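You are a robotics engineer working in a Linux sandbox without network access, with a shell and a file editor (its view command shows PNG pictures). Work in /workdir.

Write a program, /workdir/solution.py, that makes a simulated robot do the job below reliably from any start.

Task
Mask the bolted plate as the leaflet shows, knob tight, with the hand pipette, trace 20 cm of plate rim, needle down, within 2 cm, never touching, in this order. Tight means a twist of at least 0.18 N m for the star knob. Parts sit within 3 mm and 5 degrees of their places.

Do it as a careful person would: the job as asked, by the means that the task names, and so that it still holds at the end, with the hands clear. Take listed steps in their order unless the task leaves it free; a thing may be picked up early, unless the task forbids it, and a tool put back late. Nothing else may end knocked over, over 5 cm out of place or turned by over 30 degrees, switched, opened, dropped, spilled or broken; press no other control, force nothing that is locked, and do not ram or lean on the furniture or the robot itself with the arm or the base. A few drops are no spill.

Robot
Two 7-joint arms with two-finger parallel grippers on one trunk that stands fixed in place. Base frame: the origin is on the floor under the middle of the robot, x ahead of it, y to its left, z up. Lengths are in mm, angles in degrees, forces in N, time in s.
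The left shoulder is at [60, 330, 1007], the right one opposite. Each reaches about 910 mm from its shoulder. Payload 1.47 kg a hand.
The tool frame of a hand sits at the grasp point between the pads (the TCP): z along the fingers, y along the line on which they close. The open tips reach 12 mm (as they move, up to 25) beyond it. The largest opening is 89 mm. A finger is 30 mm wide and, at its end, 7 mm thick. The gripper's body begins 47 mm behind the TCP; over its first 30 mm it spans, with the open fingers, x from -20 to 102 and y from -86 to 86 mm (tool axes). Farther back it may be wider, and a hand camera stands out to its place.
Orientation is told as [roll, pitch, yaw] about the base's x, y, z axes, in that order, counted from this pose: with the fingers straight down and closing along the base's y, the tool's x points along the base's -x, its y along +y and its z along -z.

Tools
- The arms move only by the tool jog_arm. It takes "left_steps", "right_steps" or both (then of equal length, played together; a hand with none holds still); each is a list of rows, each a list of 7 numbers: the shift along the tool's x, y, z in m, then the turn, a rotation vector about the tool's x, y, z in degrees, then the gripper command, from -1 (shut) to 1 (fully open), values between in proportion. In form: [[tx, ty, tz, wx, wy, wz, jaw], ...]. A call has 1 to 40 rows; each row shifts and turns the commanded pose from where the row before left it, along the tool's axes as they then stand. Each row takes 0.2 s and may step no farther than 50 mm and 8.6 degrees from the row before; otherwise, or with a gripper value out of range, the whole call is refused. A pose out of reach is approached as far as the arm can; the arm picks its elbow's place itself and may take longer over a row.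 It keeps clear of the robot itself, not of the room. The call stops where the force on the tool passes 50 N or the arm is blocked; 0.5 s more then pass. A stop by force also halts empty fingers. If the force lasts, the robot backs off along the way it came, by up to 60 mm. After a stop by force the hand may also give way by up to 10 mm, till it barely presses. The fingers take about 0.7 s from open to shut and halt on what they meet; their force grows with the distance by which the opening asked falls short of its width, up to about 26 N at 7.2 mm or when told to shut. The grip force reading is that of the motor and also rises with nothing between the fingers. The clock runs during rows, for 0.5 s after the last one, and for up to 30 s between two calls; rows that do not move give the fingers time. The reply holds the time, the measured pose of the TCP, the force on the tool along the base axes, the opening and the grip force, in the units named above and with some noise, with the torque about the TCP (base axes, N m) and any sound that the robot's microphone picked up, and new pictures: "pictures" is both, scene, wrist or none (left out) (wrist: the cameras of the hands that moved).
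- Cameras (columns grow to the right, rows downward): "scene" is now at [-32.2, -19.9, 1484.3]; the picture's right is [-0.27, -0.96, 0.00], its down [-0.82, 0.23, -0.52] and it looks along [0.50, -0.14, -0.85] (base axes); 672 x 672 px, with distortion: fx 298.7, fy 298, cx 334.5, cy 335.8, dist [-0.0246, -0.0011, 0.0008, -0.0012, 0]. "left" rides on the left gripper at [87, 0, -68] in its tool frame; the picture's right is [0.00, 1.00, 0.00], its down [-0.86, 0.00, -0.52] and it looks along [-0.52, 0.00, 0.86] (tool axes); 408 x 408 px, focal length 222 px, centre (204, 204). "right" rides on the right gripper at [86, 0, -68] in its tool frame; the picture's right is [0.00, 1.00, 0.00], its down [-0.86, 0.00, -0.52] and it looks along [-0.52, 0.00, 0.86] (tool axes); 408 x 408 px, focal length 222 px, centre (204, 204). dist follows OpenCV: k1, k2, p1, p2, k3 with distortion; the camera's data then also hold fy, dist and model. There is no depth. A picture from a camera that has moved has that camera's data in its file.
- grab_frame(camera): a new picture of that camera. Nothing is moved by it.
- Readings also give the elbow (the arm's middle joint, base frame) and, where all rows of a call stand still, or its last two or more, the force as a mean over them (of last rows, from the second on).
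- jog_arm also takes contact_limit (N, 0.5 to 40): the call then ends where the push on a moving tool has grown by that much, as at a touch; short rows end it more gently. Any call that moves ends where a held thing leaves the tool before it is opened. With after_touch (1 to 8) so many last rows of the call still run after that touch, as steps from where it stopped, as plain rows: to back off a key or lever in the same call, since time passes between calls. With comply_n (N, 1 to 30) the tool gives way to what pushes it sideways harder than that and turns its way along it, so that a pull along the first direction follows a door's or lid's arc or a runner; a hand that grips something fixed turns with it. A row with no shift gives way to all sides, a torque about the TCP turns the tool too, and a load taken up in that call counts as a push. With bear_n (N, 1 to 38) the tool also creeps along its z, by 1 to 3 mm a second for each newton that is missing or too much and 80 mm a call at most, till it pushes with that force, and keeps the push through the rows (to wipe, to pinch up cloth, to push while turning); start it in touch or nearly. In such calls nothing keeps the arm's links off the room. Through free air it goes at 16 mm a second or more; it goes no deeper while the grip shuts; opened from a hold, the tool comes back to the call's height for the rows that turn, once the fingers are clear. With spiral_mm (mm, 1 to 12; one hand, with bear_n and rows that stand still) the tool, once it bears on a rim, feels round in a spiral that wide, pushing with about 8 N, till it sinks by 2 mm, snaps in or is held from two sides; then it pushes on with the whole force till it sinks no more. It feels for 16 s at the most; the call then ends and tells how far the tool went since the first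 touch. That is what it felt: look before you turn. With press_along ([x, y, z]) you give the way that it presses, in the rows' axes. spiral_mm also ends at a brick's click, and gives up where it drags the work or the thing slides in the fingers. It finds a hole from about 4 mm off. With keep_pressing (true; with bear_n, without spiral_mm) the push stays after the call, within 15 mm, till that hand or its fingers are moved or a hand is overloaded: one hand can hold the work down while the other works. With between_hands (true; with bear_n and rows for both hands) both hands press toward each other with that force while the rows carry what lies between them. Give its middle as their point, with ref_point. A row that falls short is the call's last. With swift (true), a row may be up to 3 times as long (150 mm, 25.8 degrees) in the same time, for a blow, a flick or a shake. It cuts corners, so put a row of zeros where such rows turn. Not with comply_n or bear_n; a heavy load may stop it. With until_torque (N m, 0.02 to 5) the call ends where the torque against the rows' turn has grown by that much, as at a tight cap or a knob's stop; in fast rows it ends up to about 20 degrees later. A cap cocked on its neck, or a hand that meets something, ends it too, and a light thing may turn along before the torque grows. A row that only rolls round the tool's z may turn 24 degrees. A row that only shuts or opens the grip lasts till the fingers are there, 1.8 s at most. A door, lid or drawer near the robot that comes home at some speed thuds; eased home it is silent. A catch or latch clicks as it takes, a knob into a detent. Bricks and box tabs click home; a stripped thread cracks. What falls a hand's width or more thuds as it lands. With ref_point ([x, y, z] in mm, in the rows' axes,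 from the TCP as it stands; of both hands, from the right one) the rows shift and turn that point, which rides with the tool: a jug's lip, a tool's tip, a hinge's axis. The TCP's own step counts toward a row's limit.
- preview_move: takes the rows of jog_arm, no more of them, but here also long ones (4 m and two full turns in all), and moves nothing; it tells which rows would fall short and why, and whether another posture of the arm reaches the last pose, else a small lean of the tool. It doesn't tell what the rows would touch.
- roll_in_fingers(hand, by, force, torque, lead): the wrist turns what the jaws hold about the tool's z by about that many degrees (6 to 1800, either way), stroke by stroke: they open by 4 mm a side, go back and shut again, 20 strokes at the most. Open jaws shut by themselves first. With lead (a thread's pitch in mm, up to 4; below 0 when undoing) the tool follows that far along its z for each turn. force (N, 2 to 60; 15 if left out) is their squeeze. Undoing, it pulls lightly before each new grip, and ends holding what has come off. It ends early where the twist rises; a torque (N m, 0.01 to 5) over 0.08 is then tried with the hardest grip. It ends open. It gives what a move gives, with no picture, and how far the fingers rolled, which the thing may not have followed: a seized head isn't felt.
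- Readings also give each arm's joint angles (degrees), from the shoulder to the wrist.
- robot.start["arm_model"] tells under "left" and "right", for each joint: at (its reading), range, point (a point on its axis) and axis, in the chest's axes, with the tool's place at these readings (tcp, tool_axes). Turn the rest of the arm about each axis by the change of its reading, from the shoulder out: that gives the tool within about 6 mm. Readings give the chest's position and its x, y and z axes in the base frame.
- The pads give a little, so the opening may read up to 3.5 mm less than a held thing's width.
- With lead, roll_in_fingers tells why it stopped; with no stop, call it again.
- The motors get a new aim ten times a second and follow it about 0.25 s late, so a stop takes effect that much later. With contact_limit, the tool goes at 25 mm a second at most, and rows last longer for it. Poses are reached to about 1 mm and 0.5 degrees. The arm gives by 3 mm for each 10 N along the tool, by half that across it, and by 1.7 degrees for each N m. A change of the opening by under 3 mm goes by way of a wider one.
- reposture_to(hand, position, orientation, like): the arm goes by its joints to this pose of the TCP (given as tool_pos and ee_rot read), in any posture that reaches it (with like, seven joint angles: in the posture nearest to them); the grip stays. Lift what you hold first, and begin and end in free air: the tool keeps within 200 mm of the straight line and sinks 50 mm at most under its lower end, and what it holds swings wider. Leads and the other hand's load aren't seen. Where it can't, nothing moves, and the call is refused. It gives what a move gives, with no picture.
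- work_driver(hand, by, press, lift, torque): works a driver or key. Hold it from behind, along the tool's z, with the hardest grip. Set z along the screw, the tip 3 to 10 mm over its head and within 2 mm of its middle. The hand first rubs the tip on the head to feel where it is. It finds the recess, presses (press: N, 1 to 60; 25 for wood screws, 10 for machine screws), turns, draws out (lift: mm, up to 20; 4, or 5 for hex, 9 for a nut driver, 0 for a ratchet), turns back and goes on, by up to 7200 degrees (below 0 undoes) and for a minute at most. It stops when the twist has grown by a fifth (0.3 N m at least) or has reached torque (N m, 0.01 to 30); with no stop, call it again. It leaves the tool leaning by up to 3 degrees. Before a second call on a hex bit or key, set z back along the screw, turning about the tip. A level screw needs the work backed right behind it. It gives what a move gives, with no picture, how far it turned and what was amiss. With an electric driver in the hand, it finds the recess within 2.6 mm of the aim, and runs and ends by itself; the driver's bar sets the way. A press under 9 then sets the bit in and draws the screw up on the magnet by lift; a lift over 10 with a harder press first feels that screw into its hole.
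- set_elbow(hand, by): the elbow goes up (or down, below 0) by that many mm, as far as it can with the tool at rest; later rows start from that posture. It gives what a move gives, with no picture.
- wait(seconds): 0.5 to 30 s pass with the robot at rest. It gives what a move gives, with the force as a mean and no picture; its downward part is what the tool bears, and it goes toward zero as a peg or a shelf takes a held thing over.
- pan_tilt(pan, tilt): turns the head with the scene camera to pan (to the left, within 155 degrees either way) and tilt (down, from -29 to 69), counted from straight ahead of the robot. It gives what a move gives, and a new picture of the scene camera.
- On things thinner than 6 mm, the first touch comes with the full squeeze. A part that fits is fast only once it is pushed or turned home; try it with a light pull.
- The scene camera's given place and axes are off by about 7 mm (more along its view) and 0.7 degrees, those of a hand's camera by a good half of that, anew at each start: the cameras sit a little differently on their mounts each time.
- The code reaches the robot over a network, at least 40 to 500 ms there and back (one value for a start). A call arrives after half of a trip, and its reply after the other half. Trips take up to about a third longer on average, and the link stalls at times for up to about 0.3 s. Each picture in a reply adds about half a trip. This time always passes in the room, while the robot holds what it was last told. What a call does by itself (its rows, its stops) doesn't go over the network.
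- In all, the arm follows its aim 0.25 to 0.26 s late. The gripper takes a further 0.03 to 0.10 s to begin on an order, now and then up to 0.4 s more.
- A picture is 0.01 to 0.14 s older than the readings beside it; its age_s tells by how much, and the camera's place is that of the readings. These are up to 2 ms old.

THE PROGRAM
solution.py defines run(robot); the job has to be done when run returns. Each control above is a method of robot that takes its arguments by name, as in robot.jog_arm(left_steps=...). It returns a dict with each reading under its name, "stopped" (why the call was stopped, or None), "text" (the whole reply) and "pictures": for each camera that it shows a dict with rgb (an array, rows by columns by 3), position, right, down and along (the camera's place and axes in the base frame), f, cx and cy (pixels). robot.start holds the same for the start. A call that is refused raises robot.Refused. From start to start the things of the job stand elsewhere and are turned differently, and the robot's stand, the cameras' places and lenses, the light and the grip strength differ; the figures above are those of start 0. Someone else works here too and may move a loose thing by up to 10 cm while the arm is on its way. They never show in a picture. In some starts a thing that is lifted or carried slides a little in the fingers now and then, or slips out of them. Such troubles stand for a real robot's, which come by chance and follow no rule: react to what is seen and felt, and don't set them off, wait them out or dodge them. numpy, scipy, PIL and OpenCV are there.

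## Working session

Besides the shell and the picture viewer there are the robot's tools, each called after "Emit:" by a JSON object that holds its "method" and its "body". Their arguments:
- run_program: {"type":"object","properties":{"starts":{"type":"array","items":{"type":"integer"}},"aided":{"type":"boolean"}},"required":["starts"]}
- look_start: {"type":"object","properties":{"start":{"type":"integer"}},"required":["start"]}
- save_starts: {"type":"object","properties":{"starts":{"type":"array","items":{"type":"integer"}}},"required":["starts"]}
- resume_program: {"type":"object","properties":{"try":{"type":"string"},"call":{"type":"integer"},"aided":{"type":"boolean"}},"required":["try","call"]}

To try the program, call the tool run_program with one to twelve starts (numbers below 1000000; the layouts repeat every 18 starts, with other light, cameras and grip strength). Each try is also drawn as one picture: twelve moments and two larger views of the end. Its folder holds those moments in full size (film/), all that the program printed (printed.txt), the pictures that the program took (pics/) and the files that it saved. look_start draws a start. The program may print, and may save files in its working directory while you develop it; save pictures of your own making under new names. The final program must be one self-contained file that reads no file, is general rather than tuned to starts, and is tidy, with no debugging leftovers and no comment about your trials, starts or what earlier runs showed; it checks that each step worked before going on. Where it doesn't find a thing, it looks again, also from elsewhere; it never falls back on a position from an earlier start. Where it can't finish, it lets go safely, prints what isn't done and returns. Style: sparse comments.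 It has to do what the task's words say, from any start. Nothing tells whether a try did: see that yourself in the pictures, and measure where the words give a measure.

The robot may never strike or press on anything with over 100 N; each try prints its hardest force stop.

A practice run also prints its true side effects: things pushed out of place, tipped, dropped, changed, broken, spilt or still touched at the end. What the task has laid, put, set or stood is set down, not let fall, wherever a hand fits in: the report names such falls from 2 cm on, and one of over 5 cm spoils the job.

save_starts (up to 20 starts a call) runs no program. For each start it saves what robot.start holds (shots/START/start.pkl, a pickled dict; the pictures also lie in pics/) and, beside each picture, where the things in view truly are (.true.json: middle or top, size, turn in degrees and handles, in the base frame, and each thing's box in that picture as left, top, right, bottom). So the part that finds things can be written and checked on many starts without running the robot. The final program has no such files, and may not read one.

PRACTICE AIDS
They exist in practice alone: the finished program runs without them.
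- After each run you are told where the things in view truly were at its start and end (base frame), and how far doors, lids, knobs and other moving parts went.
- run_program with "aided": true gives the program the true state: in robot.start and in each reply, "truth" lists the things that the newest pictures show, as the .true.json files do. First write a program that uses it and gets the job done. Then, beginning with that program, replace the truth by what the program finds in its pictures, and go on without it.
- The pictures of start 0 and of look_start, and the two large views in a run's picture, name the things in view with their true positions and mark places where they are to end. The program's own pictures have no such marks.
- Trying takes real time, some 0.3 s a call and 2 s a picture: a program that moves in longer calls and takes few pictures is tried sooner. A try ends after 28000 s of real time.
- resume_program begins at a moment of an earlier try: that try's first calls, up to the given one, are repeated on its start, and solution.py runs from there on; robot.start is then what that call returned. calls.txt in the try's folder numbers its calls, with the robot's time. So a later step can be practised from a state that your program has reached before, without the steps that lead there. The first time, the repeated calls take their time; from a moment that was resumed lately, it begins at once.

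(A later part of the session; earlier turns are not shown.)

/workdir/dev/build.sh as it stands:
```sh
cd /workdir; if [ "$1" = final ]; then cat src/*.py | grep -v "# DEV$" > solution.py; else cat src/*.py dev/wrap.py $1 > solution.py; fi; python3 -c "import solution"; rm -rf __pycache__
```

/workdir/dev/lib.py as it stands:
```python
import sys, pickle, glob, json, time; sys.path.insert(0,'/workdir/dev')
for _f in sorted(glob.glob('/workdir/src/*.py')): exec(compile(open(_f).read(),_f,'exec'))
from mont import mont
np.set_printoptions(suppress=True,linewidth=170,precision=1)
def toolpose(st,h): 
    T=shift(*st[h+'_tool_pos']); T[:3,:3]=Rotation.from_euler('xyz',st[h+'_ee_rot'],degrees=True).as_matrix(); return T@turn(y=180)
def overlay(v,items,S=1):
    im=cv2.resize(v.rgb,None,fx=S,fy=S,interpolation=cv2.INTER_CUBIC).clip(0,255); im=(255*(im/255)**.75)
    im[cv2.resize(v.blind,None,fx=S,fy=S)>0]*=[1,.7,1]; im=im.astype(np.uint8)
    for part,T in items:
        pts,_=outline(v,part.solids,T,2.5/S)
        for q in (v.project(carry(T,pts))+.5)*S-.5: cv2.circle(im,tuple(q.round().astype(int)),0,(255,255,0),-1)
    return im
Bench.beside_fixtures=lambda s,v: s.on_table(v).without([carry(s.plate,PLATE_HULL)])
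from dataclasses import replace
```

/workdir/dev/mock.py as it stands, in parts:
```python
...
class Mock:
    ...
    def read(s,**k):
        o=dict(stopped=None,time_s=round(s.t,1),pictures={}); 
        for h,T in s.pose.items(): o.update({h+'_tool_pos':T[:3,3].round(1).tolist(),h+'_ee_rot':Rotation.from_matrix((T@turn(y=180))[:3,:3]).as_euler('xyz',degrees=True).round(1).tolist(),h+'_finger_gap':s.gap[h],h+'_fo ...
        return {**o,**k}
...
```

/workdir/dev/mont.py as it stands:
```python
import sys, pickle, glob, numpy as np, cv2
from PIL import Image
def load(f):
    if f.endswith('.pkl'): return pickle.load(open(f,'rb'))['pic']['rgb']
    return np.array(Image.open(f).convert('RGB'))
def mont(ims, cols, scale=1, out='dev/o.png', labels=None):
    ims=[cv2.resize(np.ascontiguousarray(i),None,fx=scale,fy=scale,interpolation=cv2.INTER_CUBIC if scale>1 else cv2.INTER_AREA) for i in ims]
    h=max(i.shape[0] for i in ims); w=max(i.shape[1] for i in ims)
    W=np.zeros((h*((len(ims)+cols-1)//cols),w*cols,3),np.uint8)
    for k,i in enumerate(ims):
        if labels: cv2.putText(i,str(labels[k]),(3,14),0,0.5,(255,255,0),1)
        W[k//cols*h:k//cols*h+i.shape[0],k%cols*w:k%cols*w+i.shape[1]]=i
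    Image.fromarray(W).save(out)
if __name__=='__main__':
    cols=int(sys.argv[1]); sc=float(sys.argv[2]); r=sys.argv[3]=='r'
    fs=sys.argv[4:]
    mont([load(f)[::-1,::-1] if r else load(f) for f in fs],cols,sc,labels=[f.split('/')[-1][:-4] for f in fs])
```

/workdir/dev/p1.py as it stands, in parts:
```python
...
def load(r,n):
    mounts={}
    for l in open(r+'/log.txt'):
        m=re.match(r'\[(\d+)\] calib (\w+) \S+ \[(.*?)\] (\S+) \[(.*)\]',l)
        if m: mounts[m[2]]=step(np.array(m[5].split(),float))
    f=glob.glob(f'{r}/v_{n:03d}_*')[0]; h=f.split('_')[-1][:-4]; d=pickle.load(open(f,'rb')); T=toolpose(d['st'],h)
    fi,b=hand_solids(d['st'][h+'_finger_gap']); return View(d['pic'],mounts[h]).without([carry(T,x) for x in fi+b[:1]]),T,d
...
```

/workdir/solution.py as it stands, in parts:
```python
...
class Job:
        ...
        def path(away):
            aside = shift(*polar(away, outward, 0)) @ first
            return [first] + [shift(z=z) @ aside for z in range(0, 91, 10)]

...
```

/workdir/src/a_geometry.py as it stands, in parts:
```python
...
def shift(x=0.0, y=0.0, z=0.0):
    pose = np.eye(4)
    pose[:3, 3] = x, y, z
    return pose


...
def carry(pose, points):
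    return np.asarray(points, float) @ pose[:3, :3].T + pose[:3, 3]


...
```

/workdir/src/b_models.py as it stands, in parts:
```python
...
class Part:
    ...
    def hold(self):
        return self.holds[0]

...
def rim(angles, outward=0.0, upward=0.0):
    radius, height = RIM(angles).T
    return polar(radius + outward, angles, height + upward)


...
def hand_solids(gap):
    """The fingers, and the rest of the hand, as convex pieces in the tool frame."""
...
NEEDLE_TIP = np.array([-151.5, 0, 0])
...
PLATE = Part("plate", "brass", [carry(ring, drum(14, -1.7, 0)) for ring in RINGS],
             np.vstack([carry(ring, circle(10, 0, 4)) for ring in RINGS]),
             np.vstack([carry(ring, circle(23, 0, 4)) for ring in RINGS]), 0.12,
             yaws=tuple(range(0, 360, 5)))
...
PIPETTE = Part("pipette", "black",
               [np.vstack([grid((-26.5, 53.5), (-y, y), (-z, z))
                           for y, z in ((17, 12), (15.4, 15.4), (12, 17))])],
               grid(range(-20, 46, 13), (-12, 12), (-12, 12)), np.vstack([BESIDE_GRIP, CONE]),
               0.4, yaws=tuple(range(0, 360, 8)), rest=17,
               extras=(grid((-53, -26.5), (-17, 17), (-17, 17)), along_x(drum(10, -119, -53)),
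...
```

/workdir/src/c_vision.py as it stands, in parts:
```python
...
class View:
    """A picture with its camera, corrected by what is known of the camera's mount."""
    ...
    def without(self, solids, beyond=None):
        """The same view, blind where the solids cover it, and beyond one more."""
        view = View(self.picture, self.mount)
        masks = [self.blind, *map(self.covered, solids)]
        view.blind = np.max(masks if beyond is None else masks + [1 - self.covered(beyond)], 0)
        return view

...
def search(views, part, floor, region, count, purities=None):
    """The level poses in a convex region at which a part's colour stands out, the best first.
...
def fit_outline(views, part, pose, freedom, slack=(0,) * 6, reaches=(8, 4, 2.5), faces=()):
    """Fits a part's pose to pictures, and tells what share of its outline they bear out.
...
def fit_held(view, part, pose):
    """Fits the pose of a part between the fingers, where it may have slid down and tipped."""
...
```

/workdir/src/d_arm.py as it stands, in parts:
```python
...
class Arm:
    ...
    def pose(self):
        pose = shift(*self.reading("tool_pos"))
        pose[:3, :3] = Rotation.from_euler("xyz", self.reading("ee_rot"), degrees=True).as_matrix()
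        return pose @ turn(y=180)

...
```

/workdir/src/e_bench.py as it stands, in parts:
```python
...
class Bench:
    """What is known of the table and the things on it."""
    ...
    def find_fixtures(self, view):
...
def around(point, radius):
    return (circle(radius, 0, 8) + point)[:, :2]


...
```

Emit:
{"method": "run_program", "body": {"starts": [401,402,403,404,405,406,407,408,409,410,411,412]}}

```text
start 401: the program ran to its end; ended at 792 s after 288 calls; force stops 0; side effects: none; picture: runs/026_start401/film.png
truly, at the start (base frame, mm): masking disc middle [571.0, 217.0, 751.0], turned -57.0 degrees; star knob middle [350.0, -603.0, 752.0], turned -98.0 degrees; masking bung middle [245.0, 201.0, 762.0], turned -88.0 degrees; masking bung middle [247.0, 153.0, 762.0], turned -88.0 degrees; masking bung middle [249.0, 105.0, 762.0], turned -88.0 degrees; masking bung middle [293.0, 203.0, 762.0], turned -88.0 degrees; masking bung middle [295.0, 155.0, 762.0], turned -88.0 degrees; masking bung middle [297.0, 107.0, 762.0], turned -88.0 degrees; masking bung middle [341.0, 205.0, 762.0], turned -88.0 degrees; masking bung middle [343.0, 157.0, 762.0], turned -88.0 degrees; masking bung middle [345.0, 109.0, 762.0], turned -88.0 degrees; hand pipette middle [348.0, -462.0, 757.0], turned -73.0 degrees; bolted seat plate middle [413.0, -150.0, 791.0], turned -90.0 degrees; leaflet middle [746.0, -168.0, 873.0], turned -93.0 degrees; plug rack middle [295.0, 155.0, 748.0], turned -88.0 degrees
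truly, at the end (base frame, mm): masking disc middle [415.0, -150.0, 784.0], turned -71.0 degrees; star knob middle [415.0, -150.0, 807.0], turned -57.0 degrees; masking bung middle [524.0, -150.0, 790.0], turned -178.0 degrees; masking bung middle [515.0, -98.0, 790.0], turned -177.0 degrees; masking bung middle [490.0, -246.0, 790.0], turned -176.0 degrees; masking bung middle [515.0, -202.0, 790.0], turned -160.0 degrees; masking bung middle [490.0, -54.0, 790.0], turned -102.0 degrees; masking bung middle [427.0, 31.0, 812.0], turned -150.0 degrees; masking bung middle [541.0, -53.0, 810.0], turned -125.0 degrees; masking bung middle [541.0, -247.0, 810.0], turned 171.0 degrees; masking bung middle [427.0, -331.0, 812.0], turned 168.0 degrees; hand pipette middle [347.0, -461.0, 757.0], turned -72.0 degrees; bolted seat plate middle [413.0, -150.0, 791.0], turned -90.0 degrees

start 402: the program ran to its end; ended at 794 s after 290 calls; force stops 0; side effects: none; picture: runs/026_start402/film.png
truly, at the start (base frame, mm): masking disc middle [488.0, 162.0, 751.0], turned -102.0 degrees; star knob middle [245.0, -436.0, 752.0], turned -70.0 degrees; masking bung middle [251.0, 233.0, 762.0], turned -88.0 degrees; masking bung middle [252.0, 185.0, 762.0], turned -88.0 degrees; masking bung middle [254.0, 137.0, 762.0], turned -88.0 degrees; masking bung middle [299.0, 235.0, 762.0], turned -88.0 degrees; masking bung middle [300.0, 187.0, 762.0], turned -88.0 degrees; masking bung middle [302.0, 139.0, 762.0], turned -88.0 degrees; masking bung middle [347.0, 237.0, 762.0], turned -88.0 degrees; masking bung middle [348.0, 189.0, 762.0], turned -88.0 degrees; masking bung middle [350.0, 141.0, 762.0], turned -88.0 degrees; hand pipette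 middle [469.0, -442.0, 757.0], turned -114.0 degrees; bolted seat plate middle [413.0, -150.0, 791.0], turned -90.0 degrees; plug rack middle [300.0, 187.0, 748.0], turned -88.0 degrees; leaflet middle [725.0, -33.0, 873.0], turned -100.0 degrees
truly, at the end (base frame, mm): masking disc middle [415.0, -149.0, 784.0], turned -146.0 degrees; star knob middle [415.0, -150.0, 807.0], turned -117.0 degrees; masking bung middle [524.0, -150.0, 790.0], turned -162.0 degrees; masking bung middle [515.0, -98.0, 790.0], turned -102.0 degrees; masking bung middle [515.0, -202.0, 790.0], turned -161.0 degrees; masking bung middle [490.0, -246.0, 790.0], turned -176.0 degrees; masking bung middle [490.0, -54.0, 790.0], turned -133.0 degrees; masking bung middle [541.0, -247.0, 810.0], turned 175.0 degrees; masking bung middle [427.0, -331.0, 812.0], turned -164.0 degrees; masking bung middle [541.0, -53.0, 810.0], turned -108.0 degrees; masking bung middle [427.0, 31.0, 812.0], turned -150.0 degrees; hand pipette middle [466.0, -442.0, 757.0], turned -114.0 degrees; bolted seat plate middle [413.0, -150.0, 791.0], turned -90.0 degrees

start 403: the program ran to its end; ended at 914 s after 334 calls; force stops 0; side effects: none; picture: runs/026_start403/film.png
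truly, at the start (base frame, mm): masking disc middle [493.0, 226.0, 751.0], turned -77.0 degrees; star knob middle [416.0, -575.0, 752.0], turned -106.0 degrees; masking bung middle [251.0, 247.0, 762.0], turned -84.0 degrees; masking bung middle [256.0, 199.0, 762.0], turned -84.0 degrees; masking bung middle [261.0, 152.0, 762.0], turned -84.0 degrees; masking bung middle [299.0, 252.0, 762.0], turned -84.0 degrees; masking bung middle [304.0, 204.0, 762.0], turned -84.0 degrees; masking bung middle [308.0, 156.0, 762.0], turned -84.0 degrees; masking bung middle [347.0, 257.0, 762.0], turned -84.0 degrees; masking bung middle [351.0, 209.0, 762.0], turned -84.0 degrees; masking bung middle [356.0, 161.0, 762.0], turned -84.0 degrees; hand pipette middle [459.0, -509.0, 757.0], turned -85.0 degrees; bolted seat plate middle [413.0, -150.0, 791.0], turned -90.0 degrees; plug rack middle [304.0, 204.0, 748.0], turned -84.0 degrees; leaflet middle [734.0, 4.0, 873.0], turned -84.0 degrees
truly, at the end (base frame, mm): masking disc middle [415.0, -150.0, 784.0], turned -76.0 degrees; star knob middle [415.0, -150.0, 807.0], turned -117.0 degrees; masking bung middle [524.0, -150.0, 790.0], turned -173.0 degrees; masking bung middle [515.0, -98.0, 790.0], turned 170.0 degrees; masking bung middle [515.0, -202.0, 790.0], turned -114.0 degrees; masking bung middle [490.0, -246.0, 790.0], turned -170.0 degrees; masking bung middle [490.0, -54.0, 790.0], turned -120.0 degrees; masking bung middle [541.0, -53.0, 810.0], turned -91.0 degrees; masking bung middle [427.0, -331.0, 812.0], turned 30.0 degrees; masking bung middle [427.0, 31.0, 812.0], turned -116.0 degrees; masking bung middle [541.0, -247.0, 810.0], turned 178.0 degrees; hand pipette middle [460.0, -509.0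, 757.0], turned -85.0 degrees; bolted seat plate middle [413.0, -150.0, 791.0], turned -90.0 degrees
Trying again: the green bung slipped out of the fingers.

start 404: the program ran to its end; ended at 825 s after 276 calls; force stops 0; side effects: none; picture: runs/026_start404/film.png
truly, at the start (base frame, mm): masking disc middle [538.0, 194.0, 751.0], turned -92.0 degrees; star knob middle [278.0, -440.0, 752.0], turned -89.0 degrees; masking bung middle [257.0, 253.0, 762.0], turned -96.0 degrees; masking bung middle [253.0, 206.0, 762.0], turned -96.0 degrees; masking bung middle [248.0, 158.0, 762.0], turned -96.0 degrees; masking bung middle [305.0, 249.0, 762.0], turned -96.0 degrees; masking bung middle [300.0, 201.0, 762.0], turned -96.0 degrees; masking bung middle [296.0, 153.0, 762.0], turned -96.0 degrees; masking bung middle [353.0, 244.0, 762.0], turned -96.0 degrees; masking bung middle [348.0, 196.0, 762.0], turned -96.0 degrees; masking bung middle [343.0, 148.0, 762.0], turned -96.0 degrees; hand pipette middle [473.0, -489.0, 757.0], turned -91.0 degrees; bolted seat plate middle [413.0, -150.0, 791.0], turned -90.0 degrees; plug rack middle [300.0, 201.0, 748.0], turned -96.0 degrees
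truly, at the end (base frame, mm): masking disc middle [416.0, -150.0, 784.0], turned -107.0 degrees; star knob middle [415.0, -150.0, 807.0], turned -178.0 degrees; masking bung middle [490.0, -54.0, 790.0], turned -172.0 degrees; masking bung middle [524.0, -150.0, 790.0], turned -169.0 degrees; masking bung middle [515.0, -98.0, 790.0], turned 172.0 degrees; masking bung middle [490.0, -246.0, 790.0], turned -169.0 degrees; masking bung middle [515.0, -202.0, 790.0], turned 176.0 degrees; masking bung middle [541.0, -247.0, 810.0], turned -149.0 degrees; masking bung middle [427.0, -331.0, 812.0], turned -158.0 degrees; masking bung middle [541.0, -53.0, 810.0], turned -117.0 degrees; masking bung middle [427.0, 31.0, 812.0], turned -129.0 degrees; hand pipette middle [473.0, -488.0, 757.0], turned -91.0 degrees; bolted seat plate middle [413.0, -150.0, 791.0], turned -90.0 degrees

start 405: the program ran to its end; ended at 954 s after 306 calls; force stops 0; side effects: none; picture: runs/026_start405/film.png
truly, at the start (base frame, mm): masking disc middle [525.0, 232.0, 751.0], turned -61.0 degrees; star knob middle [331.0, -487.0, 752.0], turned -68.0 degrees; masking bung middle [271.0, 289.0, 762.0], turned -84.0 degrees; masking bung middle [276.0, 241.0, 762.0], turned -84.0 degrees; masking bung middle [281.0, 194.0, 762.0], turned -84.0 degrees; masking bung middle [319.0, 294.0, 762.0], turned -84.0 degrees; masking bung middle [324.0, 247.0, 762.0], turned -84.0 degrees; masking bung middle [329.0, 199.0, 762.0], turned -84.0 degrees; masking bung middle [366.0, 300.0, 762.0], turned -84.0 degrees; masking bung middle [372.0, 252.0, 762.0], turned -84.0 degrees; masking bung middle [377.0, 204.0, 762.0], turned -84.0 degrees; hand pipette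 middle [487.0, -480.0, 757.0], turned -114.0 degrees; bolted seat plate middle [413.0, -150.0, 791.0], turned -90.0 degrees; plug rack middle [324.0, 247.0, 748.0], turned -84.0 degrees; leaflet middle [664.0, -111.0, 873.0], turned -102.0 degrees
truly, at the end (base frame, mm): masking disc middle [415.0, -150.0, 784.0], turned -75.0 degrees; star knob middle [415.0, -150.0, 807.0], turned -61.0 degrees; masking bung middle [490.0, -54.0, 790.0], turned -143.0 degrees; masking bung middle [524.0, -150.0, 790.0], turned -172.0 degrees; masking bung middle [515.0, -98.0, 790.0], turned -144.0 degrees; masking bung middle [490.0, -246.0, 790.0], turned -115.0 degrees; masking bung middle [515.0, -202.0, 790.0], turned 173.0 degrees; masking bung middle [541.0, -53.0, 810.0], turned -139.0 degrees; masking bung middle [427.0, -331.0, 812.0], turned -160.0 degrees; masking bung middle [427.0, 31.0, 812.0], turned -83.0 degrees; masking bung middle [541.0, -247.0, 810.0], turned -80.0 degrees; hand pipette middle [487.0, -480.0, 757.0], turned -115.0 degrees; bolted seat plate middle [413.0, -150.0, 791.0], turned -90.0 degrees

start 406: the program ran to its end; ended at 826 s after 304 calls; force stops 0; side effects: none; picture: runs/026_start406/film.png
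truly, at the start (base frame, mm): masking disc middle [516.0, 213.0, 751.0], turned -100.0 degrees; star knob middle [383.0, -547.0, 752.0], turned -103.0 degrees; masking bung middle [283.0, 300.0, 762.0], turned -101.0 degrees; masking bung middle [274.0, 252.0, 762.0], turned -101.0 degrees; masking bung middle [266.0, 205.0, 762.0], turned -101.0 degrees; masking bung middle [330.0, 291.0, 762.0], turned -101.0 degrees; masking bung middle [322.0, 244.0, 762.0], turned -101.0 degrees; masking bung middle [313.0, 196.0, 762.0], turned -101.0 degrees; masking bung middle [378.0, 282.0, 762.0], turned -101.0 degrees; masking bung middle [369.0, 235.0, 762.0], turned -101.0 degrees; masking bung middle [360.0, 188.0, 762.0], turned -101.0 degrees; hand pipette middle [340.0, -478.0, 757.0], turned -97.0 degrees; bolted seat plate middle [413.0, -150.0, 791.0], turned -90.0 degrees; plug rack middle [322.0, 244.0, 748.0], turned -101.0 degrees; leaflet middle [746.0, -127.0, 873.0], turned -94.0 degrees
truly, at the end (base frame, mm): masking disc middle [415.0, -151.0, 784.0], turned -115.0 degrees; star knob middle [415.0, -150.0, 807.0], turned -58.0 degrees; masking bung middle [490.0, -246.0, 790.0], turned -163.0 degrees; masking bung middle [515.0, -98.0, 790.0], turned -175.0 degrees; masking bung middle [524.0, -150.0, 790.0], turned -174.0 degrees; masking bung middle [490.0, -54.0, 790.0], turned -129.0 degrees; masking bung middle [515.0, -202.0, 790.0], turned -157.0 degrees; masking bung middle [541.0, -53.0, 810.0], turned -57.0 degrees; masking bung middle [541.0, -247.0, 810.0], turned -117.0 degrees; masking bung middle [427.0, 31.0, 812.0], turned -131.0 degrees; masking bung middle [427.0, -331.0, 812.0], turned -133.0 degrees; hand pipette middle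 [339.0, -478.0, 757.0], turned -97.0 degrees; bolted seat plate middle [413.0, -150.0, 791.0], turned -90.0 degrees

start 407: the program ran to its end; ended at 780 s after 275 calls; force stops 0; side effects: none; picture: runs/026_start407/film.png
truly, at the start (base frame, mm): masking disc middle [617.0, 208.0, 751.0], turned -90.0 degrees; star knob middle [421.0, -554.0, 752.0], turned -65.0 degrees; masking bung middle [280.0, 272.0, 762.0], turned -109.0 degrees; masking bung middle [265.0, 226.0, 762.0], turned -109.0 degrees; masking bung middle [250.0, 181.0, 762.0], turned -109.0 degrees; masking bung middle [326.0, 256.0, 762.0], turned -109.0 degrees; masking bung middle [311.0, 211.0, 762.0], turned -109.0 degrees; masking bung middle [295.0, 165.0, 762.0], turned -109.0 degrees; masking bung middle [371.0, 241.0, 762.0], turned -109.0 degrees; masking bung middle [356.0, 196.0, 762.0], turned -109.0 degrees; masking bung middle [341.0, 150.0, 762.0], turned -109.0 degrees; hand pipette middle [461.0, -434.0, 757.0], turned -57.0 degrees; bolted seat plate middle [413.0, -150.0, 791.0], turned -90.0 degrees; plug rack middle [311.0, 211.0, 748.0], turned -109.0 degrees
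truly, at the end (base frame, mm): masking disc middle [416.0, -150.0, 784.0], turned -104.0 degrees; star knob middle [415.0, -150.0, 807.0], turned -58.0 degrees; masking bung middle [490.0, -54.0, 790.0], turned -138.0 degrees; masking bung middle [524.0, -150.0, 790.0], turned 176.0 degrees; masking bung middle [515.0, -98.0, 790.0], turned 159.0 degrees; masking bung middle [490.0, -246.0, 790.0], turned 178.0 degrees; masking bung middle [515.0, -202.0, 790.0], turned -168.0 degrees; masking bung middle [541.0, -247.0, 810.0], turned -145.0 degrees; masking bung middle [427.0, -331.0, 812.0], turned -168.0 degrees; masking bung middle [541.0, -53.0, 810.0], turned -132.0 degrees; masking bung middle [427.0, 31.0, 812.0], turned -139.0 degrees; hand pipette middle [460.0, -433.0, 757.0], turned -57.0 degrees; bolted seat plate middle [413.0, -150.0, 791.0], turned -90.0 degrees

start 408: the program ran to its end; ended at 924 s after 319 calls; force stops 0; side effects: none; picture: runs/026_start408/film.png
truly, at the start (base frame, mm): masking disc middle [512.0, 129.0, 751.0], turned -91.0 degrees; star knob middle [270.0, -530.0, 752.0], turned -84.0 degrees; masking bung middle [244.0, 288.0, 762.0], turned -85.0 degrees; masking bung middle [248.0, 240.0, 762.0], turned -85.0 degrees; masking bung middle [252.0, 192.0, 762.0], turned -85.0 degrees; masking bung middle [292.0, 292.0, 762.0], turned -85.0 degrees; masking bung middle [296.0, 244.0, 762.0], turned -85.0 degrees; masking bung middle [300.0, 196.0, 762.0], turned -85.0 degrees; masking bung middle [340.0, 296.0, 762.0], turned -85.0 degrees; masking bung middle [344.0, 248.0, 762.0], turned -85.0 degrees; masking bung middle [348.0, 200.0, 762.0], turned -85.0 degrees; hand pipette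 middle [440.0, -471.0, 757.0], turned -72.0 degrees; bolted seat plate middle [413.0, -150.0, 791.0], turned -90.0 degrees; plug rack middle [296.0, 244.0, 748.0], turned -85.0 degrees; leaflet middle [756.0, 13.0, 873.0], turned -97.0 degrees
truly, at the end (base frame, mm): masking disc middle [415.0, -151.0, 784.0], turned -167.0 degrees; star knob middle [415.0, -150.0, 807.0], turned -58.0 degrees; masking bung middle [490.0, -54.0, 790.0], turned -129.0 degrees; masking bung middle [524.0, -150.0, 790.0], turned -175.0 degrees; masking bung middle [515.0, -98.0, 790.0], turned -113.0 degrees; masking bung middle [490.0, -246.0, 790.0], turned -173.0 degrees; masking bung middle [515.0, -202.0, 790.0], turned -157.0 degrees; masking bung middle [541.0, -53.0, 810.0], turned -92.0 degrees; masking bung middle [427.0, -331.0, 812.0], turned -133.0 degrees; masking bung middle [427.0, 31.0, 812.0], turned -100.0 degrees; masking bung middle [541.0, -247.0, 810.0], turned -165.0 degrees; hand pipette middle [440.0, -471.0, 757.0], turned -72.0 degrees; bolted seat plate middle [413.0, -150.0, 791.0], turned -90.0 degrees

start 409: the program ran to its end; ended at 907 s after 300 calls; force stops 0; side effects: none; picture: runs/026_start409/film.png
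truly, at the start (base frame, mm): masking disc middle [548.0, 166.0, 751.0], turned -116.0 degrees; star knob middle [250.0, -452.0, 752.0], turned -54.0 degrees; masking bung middle [258.0, 284.0, 762.0], turned -76.0 degrees; masking bung middle [269.0, 237.0, 762.0], turned -76.0 degrees; masking bung middle [280.0, 190.0, 762.0], turned -76.0 degrees; masking bung middle [304.0, 295.0, 762.0], turned -76.0 degrees; masking bung middle [316.0, 248.0, 762.0], turned -76.0 degrees; masking bung middle [327.0, 201.0, 762.0], turned -76.0 degrees; masking bung middle [351.0, 306.0, 762.0], turned -76.0 degrees; masking bung middle [362.0, 259.0, 762.0], turned -76.0 degrees; masking bung middle [374.0, 213.0, 762.0], turned -76.0 degrees; hand pipette middle [448.0, -442.0, 757.0], turned -59.0 degrees; bolted seat plate middle [413.0, -150.0, 791.0], turned -90.0 degrees; plug rack middle [316.0, 248.0, 748.0], turned -76.0 degrees; leaflet middle [705.0, -176.0, 873.0], turned -80.0 degrees
truly, at the end (base frame, mm): masking disc middle [415.0, -151.0, 784.0], turned -131.0 degrees; star knob middle [415.0, -150.0, 807.0], turned -57.0 degrees; masking bung middle [490.0, -54.0, 790.0], turned -136.0 degrees; masking bung middle [524.0, -150.0, 790.0], turned -165.0 degrees; masking bung middle [515.0, -98.0, 790.0], turned -64.0 degrees; masking bung middle [490.0, -246.0, 790.0], turned -93.0 degrees; masking bung middle [515.0, -202.0, 790.0], turned -121.0 degrees; masking bung middle [541.0, -53.0, 810.0], turned -84.0 degrees; masking bung middle [427.0, -331.0, 812.0], turned -152.0 degrees; masking bung middle [427.0, 31.0, 812.0], turned -74.0 degrees; masking bung middle [541.0, -247.0, 810.0], turned -174.0 degrees; hand pipette middle [449.0, -442.0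, 757.0], turned -59.0 degrees; bolted seat plate middle [413.0, -150.0, 791.0], turned -90.0 degrees

start 410: the program ran to its end; ended at 819 s after 277 calls; force stops 0; side effects: none; picture: runs/026_start410/film.png
truly, at the start (base frame, mm): masking disc middle [507.0, 192.0, 751.0], turned -85.0 degrees; star knob middle [418.0, -589.0, 752.0], turned -117.0 degrees; masking bung middle [284.0, 254.0, 762.0], turned -95.0 degrees; masking bung middle [279.0, 206.0, 762.0], turned -95.0 degrees; masking bung middle [275.0, 158.0, 762.0], turned -95.0 degrees; masking bung middle [332.0, 250.0, 762.0], turned -95.0 degrees; masking bung middle [327.0, 202.0, 762.0], turned -95.0 degrees; masking bung middle [323.0, 154.0, 762.0], turned -95.0 degrees; masking bung middle [379.0, 245.0, 762.0], turned -95.0 degrees; masking bung middle [375.0, 197.0, 762.0], turned -95.0 degrees; masking bung middle [371.0, 150.0, 762.0], turned -95.0 degrees; hand pipette middle [338.0, -466.0, 757.0], turned -97.0 degrees; bolted seat plate middle [413.0, -150.0, 791.0], turned -90.0 degrees; plug rack middle [327.0, 202.0, 748.0], turned -95.0 degrees; leaflet middle [737.0, -14.0, 873.0], turned -86.0 degrees
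truly, at the end (base frame, mm): masking disc middle [415.0, -150.0, 784.0], turned -101.0 degrees; star knob middle [415.0, -150.0, 807.0], turned -118.0 degrees; masking bung middle [490.0, -54.0, 790.0], turned -170.0 degrees; masking bung middle [524.0, -150.0, 790.0], turned -168.0 degrees; masking bung middle [515.0, -202.0, 790.0], turned -151.0 degrees; masking bung middle [490.0, -246.0, 790.0], turned -167.0 degrees; masking bung middle [515.0, -98.0, 790.0], turned -108.0 degrees; masking bung middle [427.0, 31.0, 812.0], turned -127.0 degrees; masking bung middle [427.0, -331.0, 812.0], turned -171.0 degrees; masking bung middle [541.0, -53.0, 810.0], turned -117.0 degrees; masking bung middle [541.0, -247.0, 810.0], turned 140.0 degrees; hand pipette middle [338.0, -465.0, 757.0], turned -97.0 degrees; bolted seat plate middle [413.0, -150.0, 791.0], turned -90.0 degrees

start 411: the program ran to its end; ended at 848 s after 282 calls; force stops 0; side effects: none; picture: runs/026_start411/film.png
truly, at the start (base frame, mm): masking disc middle [564.0, 171.0, 751.0], turned -118.0 degrees; star knob middle [394.0, -583.0, 752.0], turned -64.0 degrees; masking bung middle [254.0, 272.0, 762.0], turned -95.0 degrees; masking bung middle [249.0, 224.0, 762.0], turned -95.0 degrees; masking bung middle [245.0, 176.0, 762.0], turned -95.0 degrees; masking bung middle [301.0, 268.0, 762.0], turned -95.0 degrees; masking bung middle [297.0, 220.0, 762.0], turned -95.0 degrees; masking bung middle [293.0, 172.0, 762.0], turned -95.0 degrees; masking bung middle [349.0, 264.0, 762.0], turned -95.0 degrees; masking bung middle [345.0, 216.0, 762.0], turned -95.0 degrees; masking bung middle [341.0, 168.0, 762.0], turned -95.0 degrees; hand pipette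 middle [378.0, -461.0, 757.0], turned -118.0 degrees; bolted seat plate middle [413.0, -150.0, 791.0], turned -90.0 degrees; plug rack middle [297.0, 220.0, 748.0], turned -95.0 degrees; leaflet middle [661.0, -175.0, 873.0], turned -88.0 degrees
truly, at the end (base frame, mm): masking disc middle [415.0, -151.0, 784.0], turned -136.0 degrees; star knob middle [415.0, -150.0, 807.0], turned -57.0 degrees; masking bung middle [490.0, -54.0, 790.0], turned -170.0 degrees; masking bung middle [524.0, -150.0, 790.0], turned -168.0 degrees; masking bung middle [515.0, -98.0, 790.0], turned -172.0 degrees; masking bung middle [490.0, -246.0, 790.0], turned -167.0 degrees; masking bung middle [515.0, -202.0, 790.0], turned 176.0 degrees; masking bung middle [541.0, -247.0, 810.0], turned 164.0 degrees; masking bung middle [427.0, -331.0, 812.0], turned -157.0 degrees; masking bung middle [541.0, -53.0, 810.0], turned -113.0 degrees; masking bung middle [427.0, 31.0, 812.0], turned -126.0 degrees; hand pipette middle [377.0, -460.0, 757.0], turned -118.0 degrees; bolted seat plate middle [413.0, -150.0, 791.0], turned -90.0 degrees

start 412: the program ran to its end; ended at 801 s after 281 calls; force stops 0; side effects: none; picture: runs/026_start412/film.png
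truly, at the start (base frame, mm): masking disc middle [533.0, 208.0, 751.0], turned -113.0 degrees; star knob middle [274.0, -556.0, 752.0], turned -96.0 degrees; masking bung middle [250.0, 207.0, 762.0], turned -75.0 degrees; masking bung middle [262.0, 160.0, 762.0], turned -75.0 degrees; masking bung middle [275.0, 114.0, 762.0], turned -75.0 degrees; masking bung middle [297.0, 219.0, 762.0], turned -75.0 degrees; masking bung middle [309.0, 172.0, 762.0], turned -75.0 degrees; masking bung middle [321.0, 126.0, 762.0], turned -75.0 degrees; masking bung middle [343.0, 231.0, 762.0], turned -75.0 degrees; masking bung middle [355.0, 185.0, 762.0], turned -75.0 degrees; masking bung middle [368.0, 138.0, 762.0], turned -75.0 degrees; hand pipette middle [328.0, -476.0, 757.0], turned -82.0 degrees; bolted seat plate middle [413.0, -150.0, 791.0], turned -90.0 degrees; plug rack middle [309.0, 172.0, 748.0], turned -75.0 degrees; leaflet middle [727.0, -164.0, 873.0], turned -95.0 degrees
truly, at the end (base frame, mm): masking disc middle [415.0, -150.0, 784.0], turned -129.0 degrees; star knob middle [415.0, -150.0, 807.0], turned -57.0 degrees; masking bung middle [524.0, -150.0, 790.0], turned -164.0 degrees; masking bung middle [515.0, -202.0, 790.0], turned -119.0 degrees; masking bung middle [490.0, -246.0, 790.0], turned -178.0 degrees; masking bung middle [515.0, -98.0, 790.0], turned -74.0 degrees; masking bung middle [490.0, -54.0, 790.0], turned -135.0 degrees; masking bung middle [541.0, -247.0, 810.0], turned 149.0 degrees; masking bung middle [427.0, -331.0, 812.0], turned -122.0 degrees; masking bung middle [541.0, -53.0, 810.0], turned -125.0 degrees; masking bung middle [427.0, 31.0, 812.0], turned -137.0 degrees; hand pipette middle [328.0,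 -476.0, 757.0], turned -81.0 degrees; bolted seat plate middle [413.0, -150.0, 791.0], turned -90.0 degrees
```

```bash
cd /workdir && ls runs/026_start403 runs/026_start403/pics | head -80; grep -n -i "roll_in" runs/026_start403/calls.txt | cut -c1-400; tail -32 runs/026_start403/calls.txt | cut -c1-260; cat dev/tr.py
```

```text
runs/026_start403:
calls.txt
film
film.png
pics
printed.txt
solution.py

runs/026_start403/pics:
000_left.json
000_left.png
000_right.json
000_right.png
000_scene.json
000_scene.png
007_scene.json
007_scene.png
012_left.json
012_left.png
016_left.json
016_left.png
018_left.json
018_left.png
021_left.json
021_left.png
023_left.json
023_left.png
029_right.json
029_right.png
032_right.json
032_right.png
035_right.json
035_right.png
040_right.json
040_right.png
042_right.json
042_right.png
048_left.json
048_left.png
053_left.json
053_left.png
060_left.json
060_left.png
072_left.json
072_left.png
078_right.json
078_right.png
081_right.json
081_right.png
085_right.json
085_right.png
091_right.json
091_right.png
103_right.json
103_right.png
105_right.json
105_right.png
109_right.json
109_right.png
114_right.json
114_right.png
121_right.json
121_right.png
124_right.json
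124_right.png
127_right.json
127_right.png
132_right.json
132_right.png
140_right.json
140_right.png
142_right.json
142_right.png
146_right.json
146_right.png
151_right.json
151_right.png
165_right.json
165_right.png
167_right.json
77:77 264.8 s roll_in_fingers
78:78 326.9 s roll_in_fingers
79:79 361.0 s roll_in_fingers
303 848.1 s jog_arm
304 848.1 s grab_frame
305 849.9 s jog_arm
306 850.8 s jog_arm
307 852.9 s jog_arm
308 859.4 s jog_arm
309 859.5 s grab_frame
310 864.4 s jog_arm
311 864.5 s grab_frame
312 868.7 s jog_arm
313 868.8 s grab_frame
314 870.5 s jog_arm
315 870.6 s grab_frame
316 872.3 s jog_arm
317 872.4 s grab_frame
318 876.4 s jog_arm
319 876.5 s grab_frame
320 880.6 s jog_arm
321 880.7 s grab_frame
322 884.4 s jog_arm
323 884.5 s grab_frame
324 888.2 s jog_arm
325 889.4 s set_elbow
326 898.2 s jog_arm
327 898.3 s grab_frame
328 902.3 s jog_arm
329 903.3 s jog_arm
330 907.1 s jog_arm
331 908.1 s jog_arm
332 909.7 s jog_arm
333 909.8 s grab_frame
334 913.5 s jog_arm
import sys,re,glob,numpy as np
for r in sorted(glob.glob(sys.argv[1])):
    L=open(r+'/log.txt').read(); i=L.rfind('] trace ')
    if i<0: print(r,'no trace'); continue
    T=L[i:L.find('traced',i)]
    N=[(np.array(m[1].split(),float),np.array(m[2].split(),float),float(m[3])) for m in re.finditer(r'needle \[(.*?)\] to edge \[(.*?)\] true foot (\S+)',T)][1:]
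    Q=np.array([eval(m[1]) for m in re.finditer(r' q (\[.*?\])',T)][1:]); F=np.array([eval(m[1]) for m in re.finditer(r' F (\[.*?\])',T)])
    E=np.array([m[1].split() for m in re.finditer(r'true \[(.*?)\] tilt',T)],float); tl=[float(m[1]) for m in re.finditer(r'tilt (\S+) vs',T)]
    d=[np.linalg.norm(n[1]) for n in N]
    print(r[5:],T.split()[2][:4],'dist %.1f..%.1f'%(min(d),max(d)),'dz true-est %.1f..%.1f'%(min(n[2]-n[0][2] for n in N),max(n[2]-n[0][2] for n in N)),'err',abs(E).max(0),'tilt',max(tl),'q',Q.min(0),Q.max(0),'F',abs(F).max().round(1))
```

View /workdir/runs/026_start403/film.png

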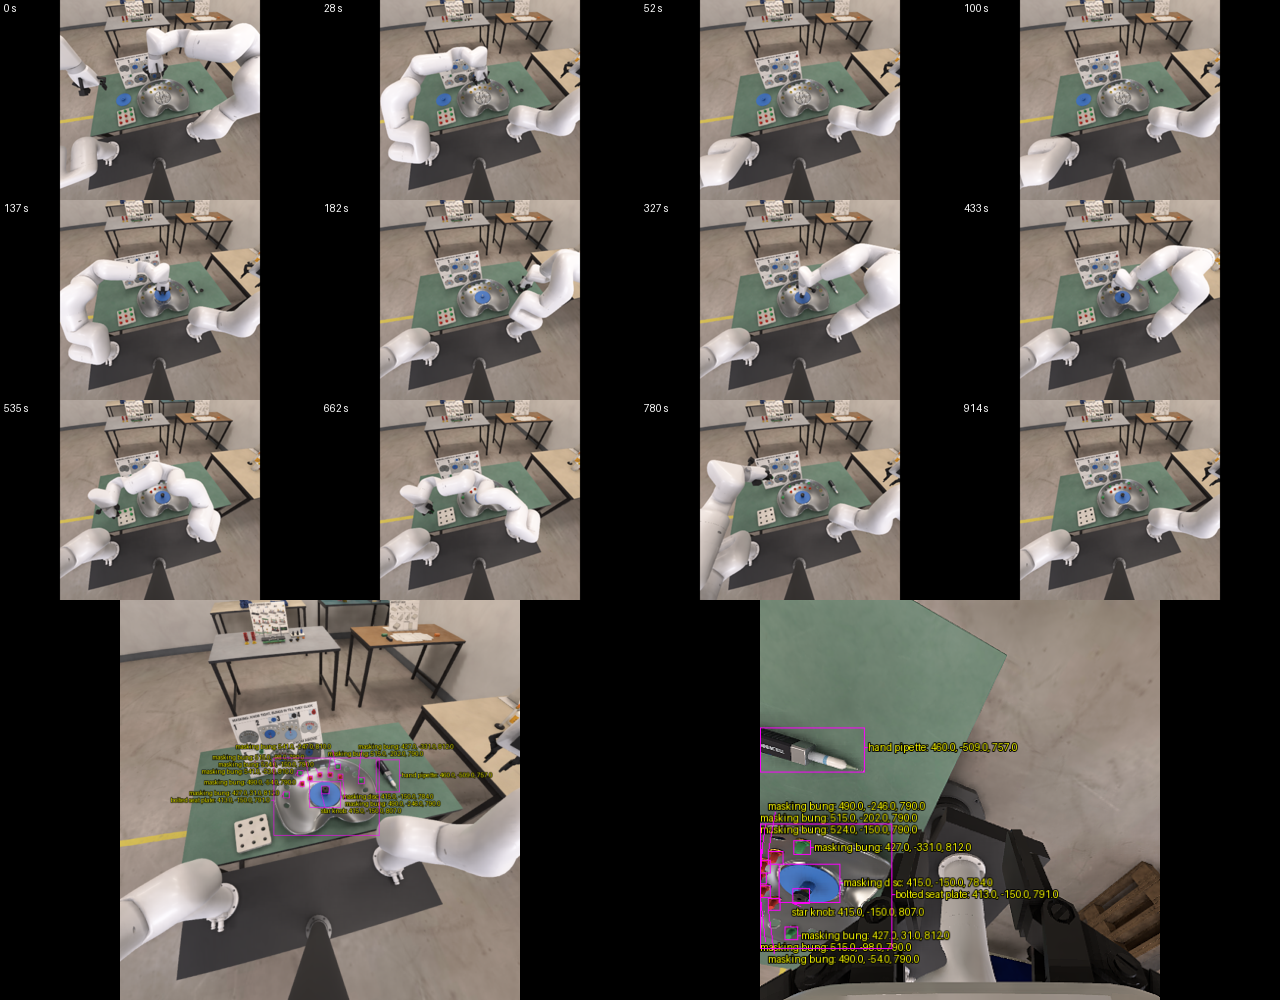

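```bash
cd /workdir && cat runs/026_start403/pics/311_*.json | head -c 900; echo; cat runs/026_start403/printed.txt; python3 - <<'EOF'
import pickle
s=pickle.load(open('shots/14/start.pkl','rb')); print(s.keys()); print({k:v for k,v in s['pictures']['right'].items() if k!='rgb'})
EOF
ls runs/026_start403/pics | tail -30 | tr '\n' ' '
```

```text
Trying again: the green bung slipped out of the fingers.
dict_keys(['stopped', 'text', 'time_s', 'left_tool_pos', 'left_ee_rot', 'left_force', 'left_torque', 'left_finger_gap', 'left_grasp_force', 'left_joint angles', 'left_elbow', 'right_tool_pos', 'right_ee_rot', 'right_force', 'right_torque', 'right_finger_gap', 'right_grasp_force', 'right_joint angles', 'right_elbow', 'chest position', 'chest axes', 'head pan, tilt', 'pictures', 'arm_model'])
{'position': array([ 295.9,  -85.9, 1154.9]), 'right': array([ 4.0e-04,  1.0e+00, -1.5e-03]), 'down': array([8.559e-01, 5.000e-04, 5.171e-01]), 'along': array([ 0.5171, -0.0016, -0.8559]), 'f': 222.1, 'cx': 204.0, 'cy': 204.0, 'age_s': 0.052}
321_left.json 321_left.png 329_left.json 329_left.png 335_right.json 335_right.png 337_right.json 337_right.png 341_right.json 341_right.png 346_right.json 346_right.png 349_right.json 349_right.png 351_right.json 351_right.png 353_right.json 353_right.png 355_right.json 355_right.png 357_right.json 357_right.png 359_right.json 359_right.png 361_right.json 361_right.png 365_right.json 365_right.png 371_right.json 371_right.png cat: 'runs/026_start403/pics/311_*.json': No such file or directory
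```

```bash
cd /workdir && cat runs/026_start403/pics/355_right.json; echo; ls runs/026_start403/pics/*.png | xargs -n1 basename | tr '\n' ' '; sed -n '/^ *def plan_trace/,/^    def return_pipette/p' solution.py | head -5; grep -n "needle\|] trace\|traced" runs/020_start113/log.txt | cut -c1-200
```

```text
{"position": [594.5, -221.2, 1091.4], "right": [0.9999, 0.0153, -0.0013], "down": [0.0072, -0.5444, -0.8388], "along": [-0.0135, 0.8387, -0.5445], "f": 222.1, "cx": 204.0, "cy": 204.0, "age_s": 0.134}
000_left.png 000_right.png 000_scene.png 007_scene.png 012_left.png 016_left.png 018_left.png 021_left.png 023_left.png 029_right.png 032_right.png 035_right.png 040_right.png 042_right.png 048_left.png 053_left.png 060_left.png 072_left.png 078_right.png 081_right.png 085_right.png 091_right.png 103_right.png 105_right.png 109_right.png 114_right.png 121_right.png 124_right.png 127_right.png 132_right.png 140_right.png 142_right.png 146_right.png 151_right.png 165_right.png 167_right.png 170_right.png 176_right.png 183_right.png 185_right.png 188_right.png 194_right.png 201_right.png 203_right.png 208_right.png 213_right.png 220_right.png 222_right.png 226_right.png 231_right.png 238_right.png 240_right.png 245_right.png 250_right.png 257_right.png 259_right.png 262_right.png 270_right.png 272_right.png 274_right.png 278_right.png 280_right.png 282_right.png 286_right.png 292_right.png 306_left.png 313_left.png 316_left.png 321_left.png 329_left.png 335_right.png 337_right.png 341_right.png 346_right.png 349_right.png 351_right.png 353_right.png 355_right.png 357_right.png 359_right.png 361_right.png 365_right.png 371_right.png     def plan_trace(self, arm):
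        """Poses of the pipette that lead its needle along a stretch of the rim.

        The hand points along the rim as well as it can: a pipette that tips between the fingers
        then swings its needle along the rim, and not into it.
351:[59] trace 1.039541305361116 [array([ 585.6, -248.9,  840.2]), array([546.2,  22.9, 832.8])] [58, 115]
354:[60]    needle [ 586.9 -246.2  880.2] to edge [ 4.8 -6.  47.9] true foot 881.0
358:[61]    needle [ 593.3 -213.9  843. ] to edge [ 6.9 -1.3  7.7] true foot 843.0
362:[62]    needle [ 592.1 -173.2  848.1] to edge [ 4.5 -0.6  9.2] true foot 848.0
366:[63]    needle [ 594.  -132.1  848.5] to edge [6.5 0.2 9.3] true foot 849.0
370:[64]    needle [592.1 -94.5 843.7] to edge [5.1 1.4 7.5] true foot 844.0
374:[65]    needle [585.  -51.3 841.4] to edge [4.5 2.2 9.7] true foot 842.0
378:[66]    needle [569.2  -6.9 835.1] to edge [6.5 3.9 7.2] true foot 835.0
382:[67]    needle [543.6  22.8 833.4] to edge [2.1 2.9 9.3] true foot 834.0
385:[67] traced 11.797104855910886
```

```bash
cd /workdir && cat > dev/v1.py <<'EOF'
import os; os.environ['OMP_NUM_THREADS']=os.environ['OPENBLAS_NUM_THREADS']='1'
exec(open('/workdir/dev/lib.py').read()); cv2.setNumThreads(1)
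def pic(f):
    d=json.load(open(f[:-3]+'json')); d['rgb']=cv2.imread(f)[...,::-1].copy(); return d
CAM=shift(86.5,0,-68); CAM[:3,:3]=np.transpose([[0,1,0],[-.8559,0,-.5171],[-.5171,0,.8559]])
def view(f,mount,gap):
    p=pic(f); tool=View(p).pose@inv(CAM); fi,b=hand_solids(gap)
    return View(p,mount).without([carry(tool,s) for s in fi+b[:1]]),tool
def one(r):
    fs=sorted(glob.glob(r+'/pics/*.png'))[3:]; h=fs[-1].split('_')[-1]
    B=Bench(); B.find_fixtures(View(pic([f for f in fs if 'scene' in f][0])))
    vs=[view(f,np.eye(4),89)[0] for f in fs if f.endswith(h)][:5]
    fit=fit_outline(vs,PLATE,search(vs[:1],PLATE,740,around(B.plate[:3,3],70),1)[0],(10,10,3,0,0,4),(4,4,4,.5,.5,.5),reaches=(12,8,5,3,2))
    e=carry(fit.pose,rim(np.arange(0,360,.1),1.3)); s=np.r_[0,np.cumsum(norm(np.diff(e,axis=0),axis=1))]
    grip=PIPETTE.hold.grip; D=[];S=[];T=[];Bo=[];last=None
    for f in fs[-16:]:
        if 'scene' in f: continue
        v,tool=view(f,fit.mount,34)
        if (tool@grip)[2,0]<.9: continue
        g=fit_held(v,PIPETTE,tool@grip); tip=carry(g.pose,NEEDLE_TIP); k=norm(e-tip,axis=1).argmin()
        D.append(norm(tip-e[k])); S.append(s[k] if k<1800 else s[k]-s[-1]); T.append(np.degrees(np.arccos(g.pose[2,0]))); Bo.append(g.borne); last=(v,g.pose) if len(D)==5 else last
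    start=S[0]; D=D[1:]
    return f"{r[-6:]} plate {fit.pose[:3,3]} stations {len(D)} needle-rim {min(D):.1f}..{max(D):.1f} mm, along rim {abs(S[-1]-start):.0f} mm, lean max {max(T):.1f}, outline {min(Bo):.2f}",overlay(last[0],[(PIPETTE,last[1])])
from multiprocessing import Pool
with Pool(2) as P: out=P.map(one,sorted(glob.glob(sys.argv[1])))
for l,_ in out: print(l)
mont([i for _,i in out],4,.75,labels=[l[:6] for l,_ in out])
EOF
python3 dev/v1.py 'runs/026_*'
```

```text
art401 plate [ 413.8 -150.6  739.5] stations 7 needle-rim 5.6..12.2 mm, along rim 272 mm, lean max 3.8, outline 0.46
art402 plate [ 413.5 -149.7  739.6] stations 7 needle-rim 8.8..10.9 mm, along rim 272 mm, lean max 0.7, outline 0.79
art403 plate [ 413.5 -149.8  739.6] stations 7 needle-rim 8.1..11.8 mm, along rim 269 mm, lean max 1.6, outline 0.78
art404 plate [ 413.9 -149.5  739.5] stations 7 needle-rim 9.3..11.1 mm, along rim 273 mm, lean max 1.4, outline 0.67
art405 plate [ 414.1 -150.3  739.2] stations 6 needle-rim 7.7..10.3 mm, along rim 286 mm, lean max 1.4, outline 0.75
art406 plate [ 413.7 -150.1  739.5] stations 7 needle-rim 8.6..12.2 mm, along rim 272 mm, lean max nan, outline 0.67
art407 plate [ 414.2 -150.4  739.7] stations 7 needle-rim 10.4..15.4 mm, along rim 270 mm, lean max 11.5, outline 0.44
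art408 plate [ 413.7 -150.4  739.9] stations 7 needle-rim 8.3..13.9 mm, along rim 276 mm, lean max nan, outline 0.68
art409 plate [ 413.9 -150.9  739.6] stations 7 needle-rim 9.7..15.3 mm, along rim 274 mm, lean max 9.8, outline 0.39
art410 plate [ 413.8 -150.6  739.5] stations 7 needle-rim 9.6..12.4 mm, along rim 271 mm, lean max 0.9, outline 0.71
art411 plate [ 413.  -150.5  739.4] stations 7 needle-rim 8.5..11.1 mm, along rim 277 mm, lean max 0.8, outline 0.72
art412 plate [ 413.3 -150.5  739.7] stations 7 needle-rim 8.3..10.4 mm, along rim 273 mm, lean max 1.3, outline 0.69/workdir/dev/v1.py:21: RuntimeWarning: invalid value encountered in arccos
  D.append(norm(tip-e[k])); S.append(s[k] if k<1800 else s[k]-s[-1]); T.append(np.degrees(np.arccos(g.pose[2,0]))); Bo.append(g.borne); last=(v,g.pose) if len(D)==5 else last
/workdir/dev/v1.py:21: RuntimeWarning: invalid value encountered in arccos
  D.append(norm(tip-e[k])); S.append(s[k] if k<1800 else s[k]-s[-1]); T.append(np.degrees(np.arccos(g.pose[2,0]))); Bo.append(g.borne); last=(v,g.pose) if len(D)==5 else last
```

View /workdir/dev/o.png

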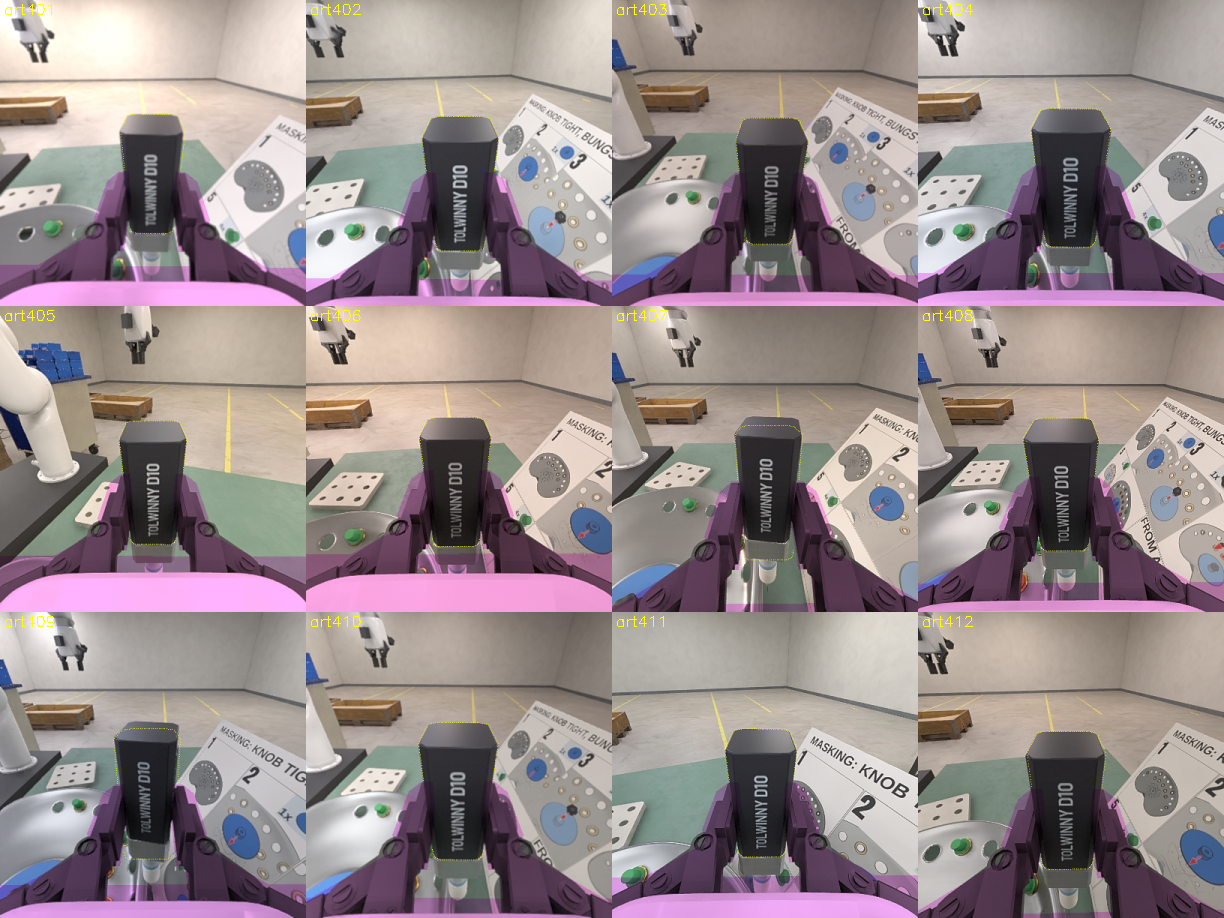

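```bash
cd /workdir && python3 - <<'EOF'
import sys,glob,cv2; sys.path.insert(0,'dev')
from mont import mont
ims=[];L=[]
for s in (409,407,401):
    fs=sorted(glob.glob(f'runs/026_start{s}/pics/*.png'))[-12:]
    for f in (fs[1],fs[2],fs[5],fs[9],fs[10]):
        ims.append(cv2.imread(f)[110:400,90:320,::-1].copy()); L.append(f'{s} '+f.split('/')[-1][:3])
mont(ims,5,1.15,labels=L)
EOF
cp solution.py dev/final_026.py; bash dev/build.sh
```

```text
(no output)
```

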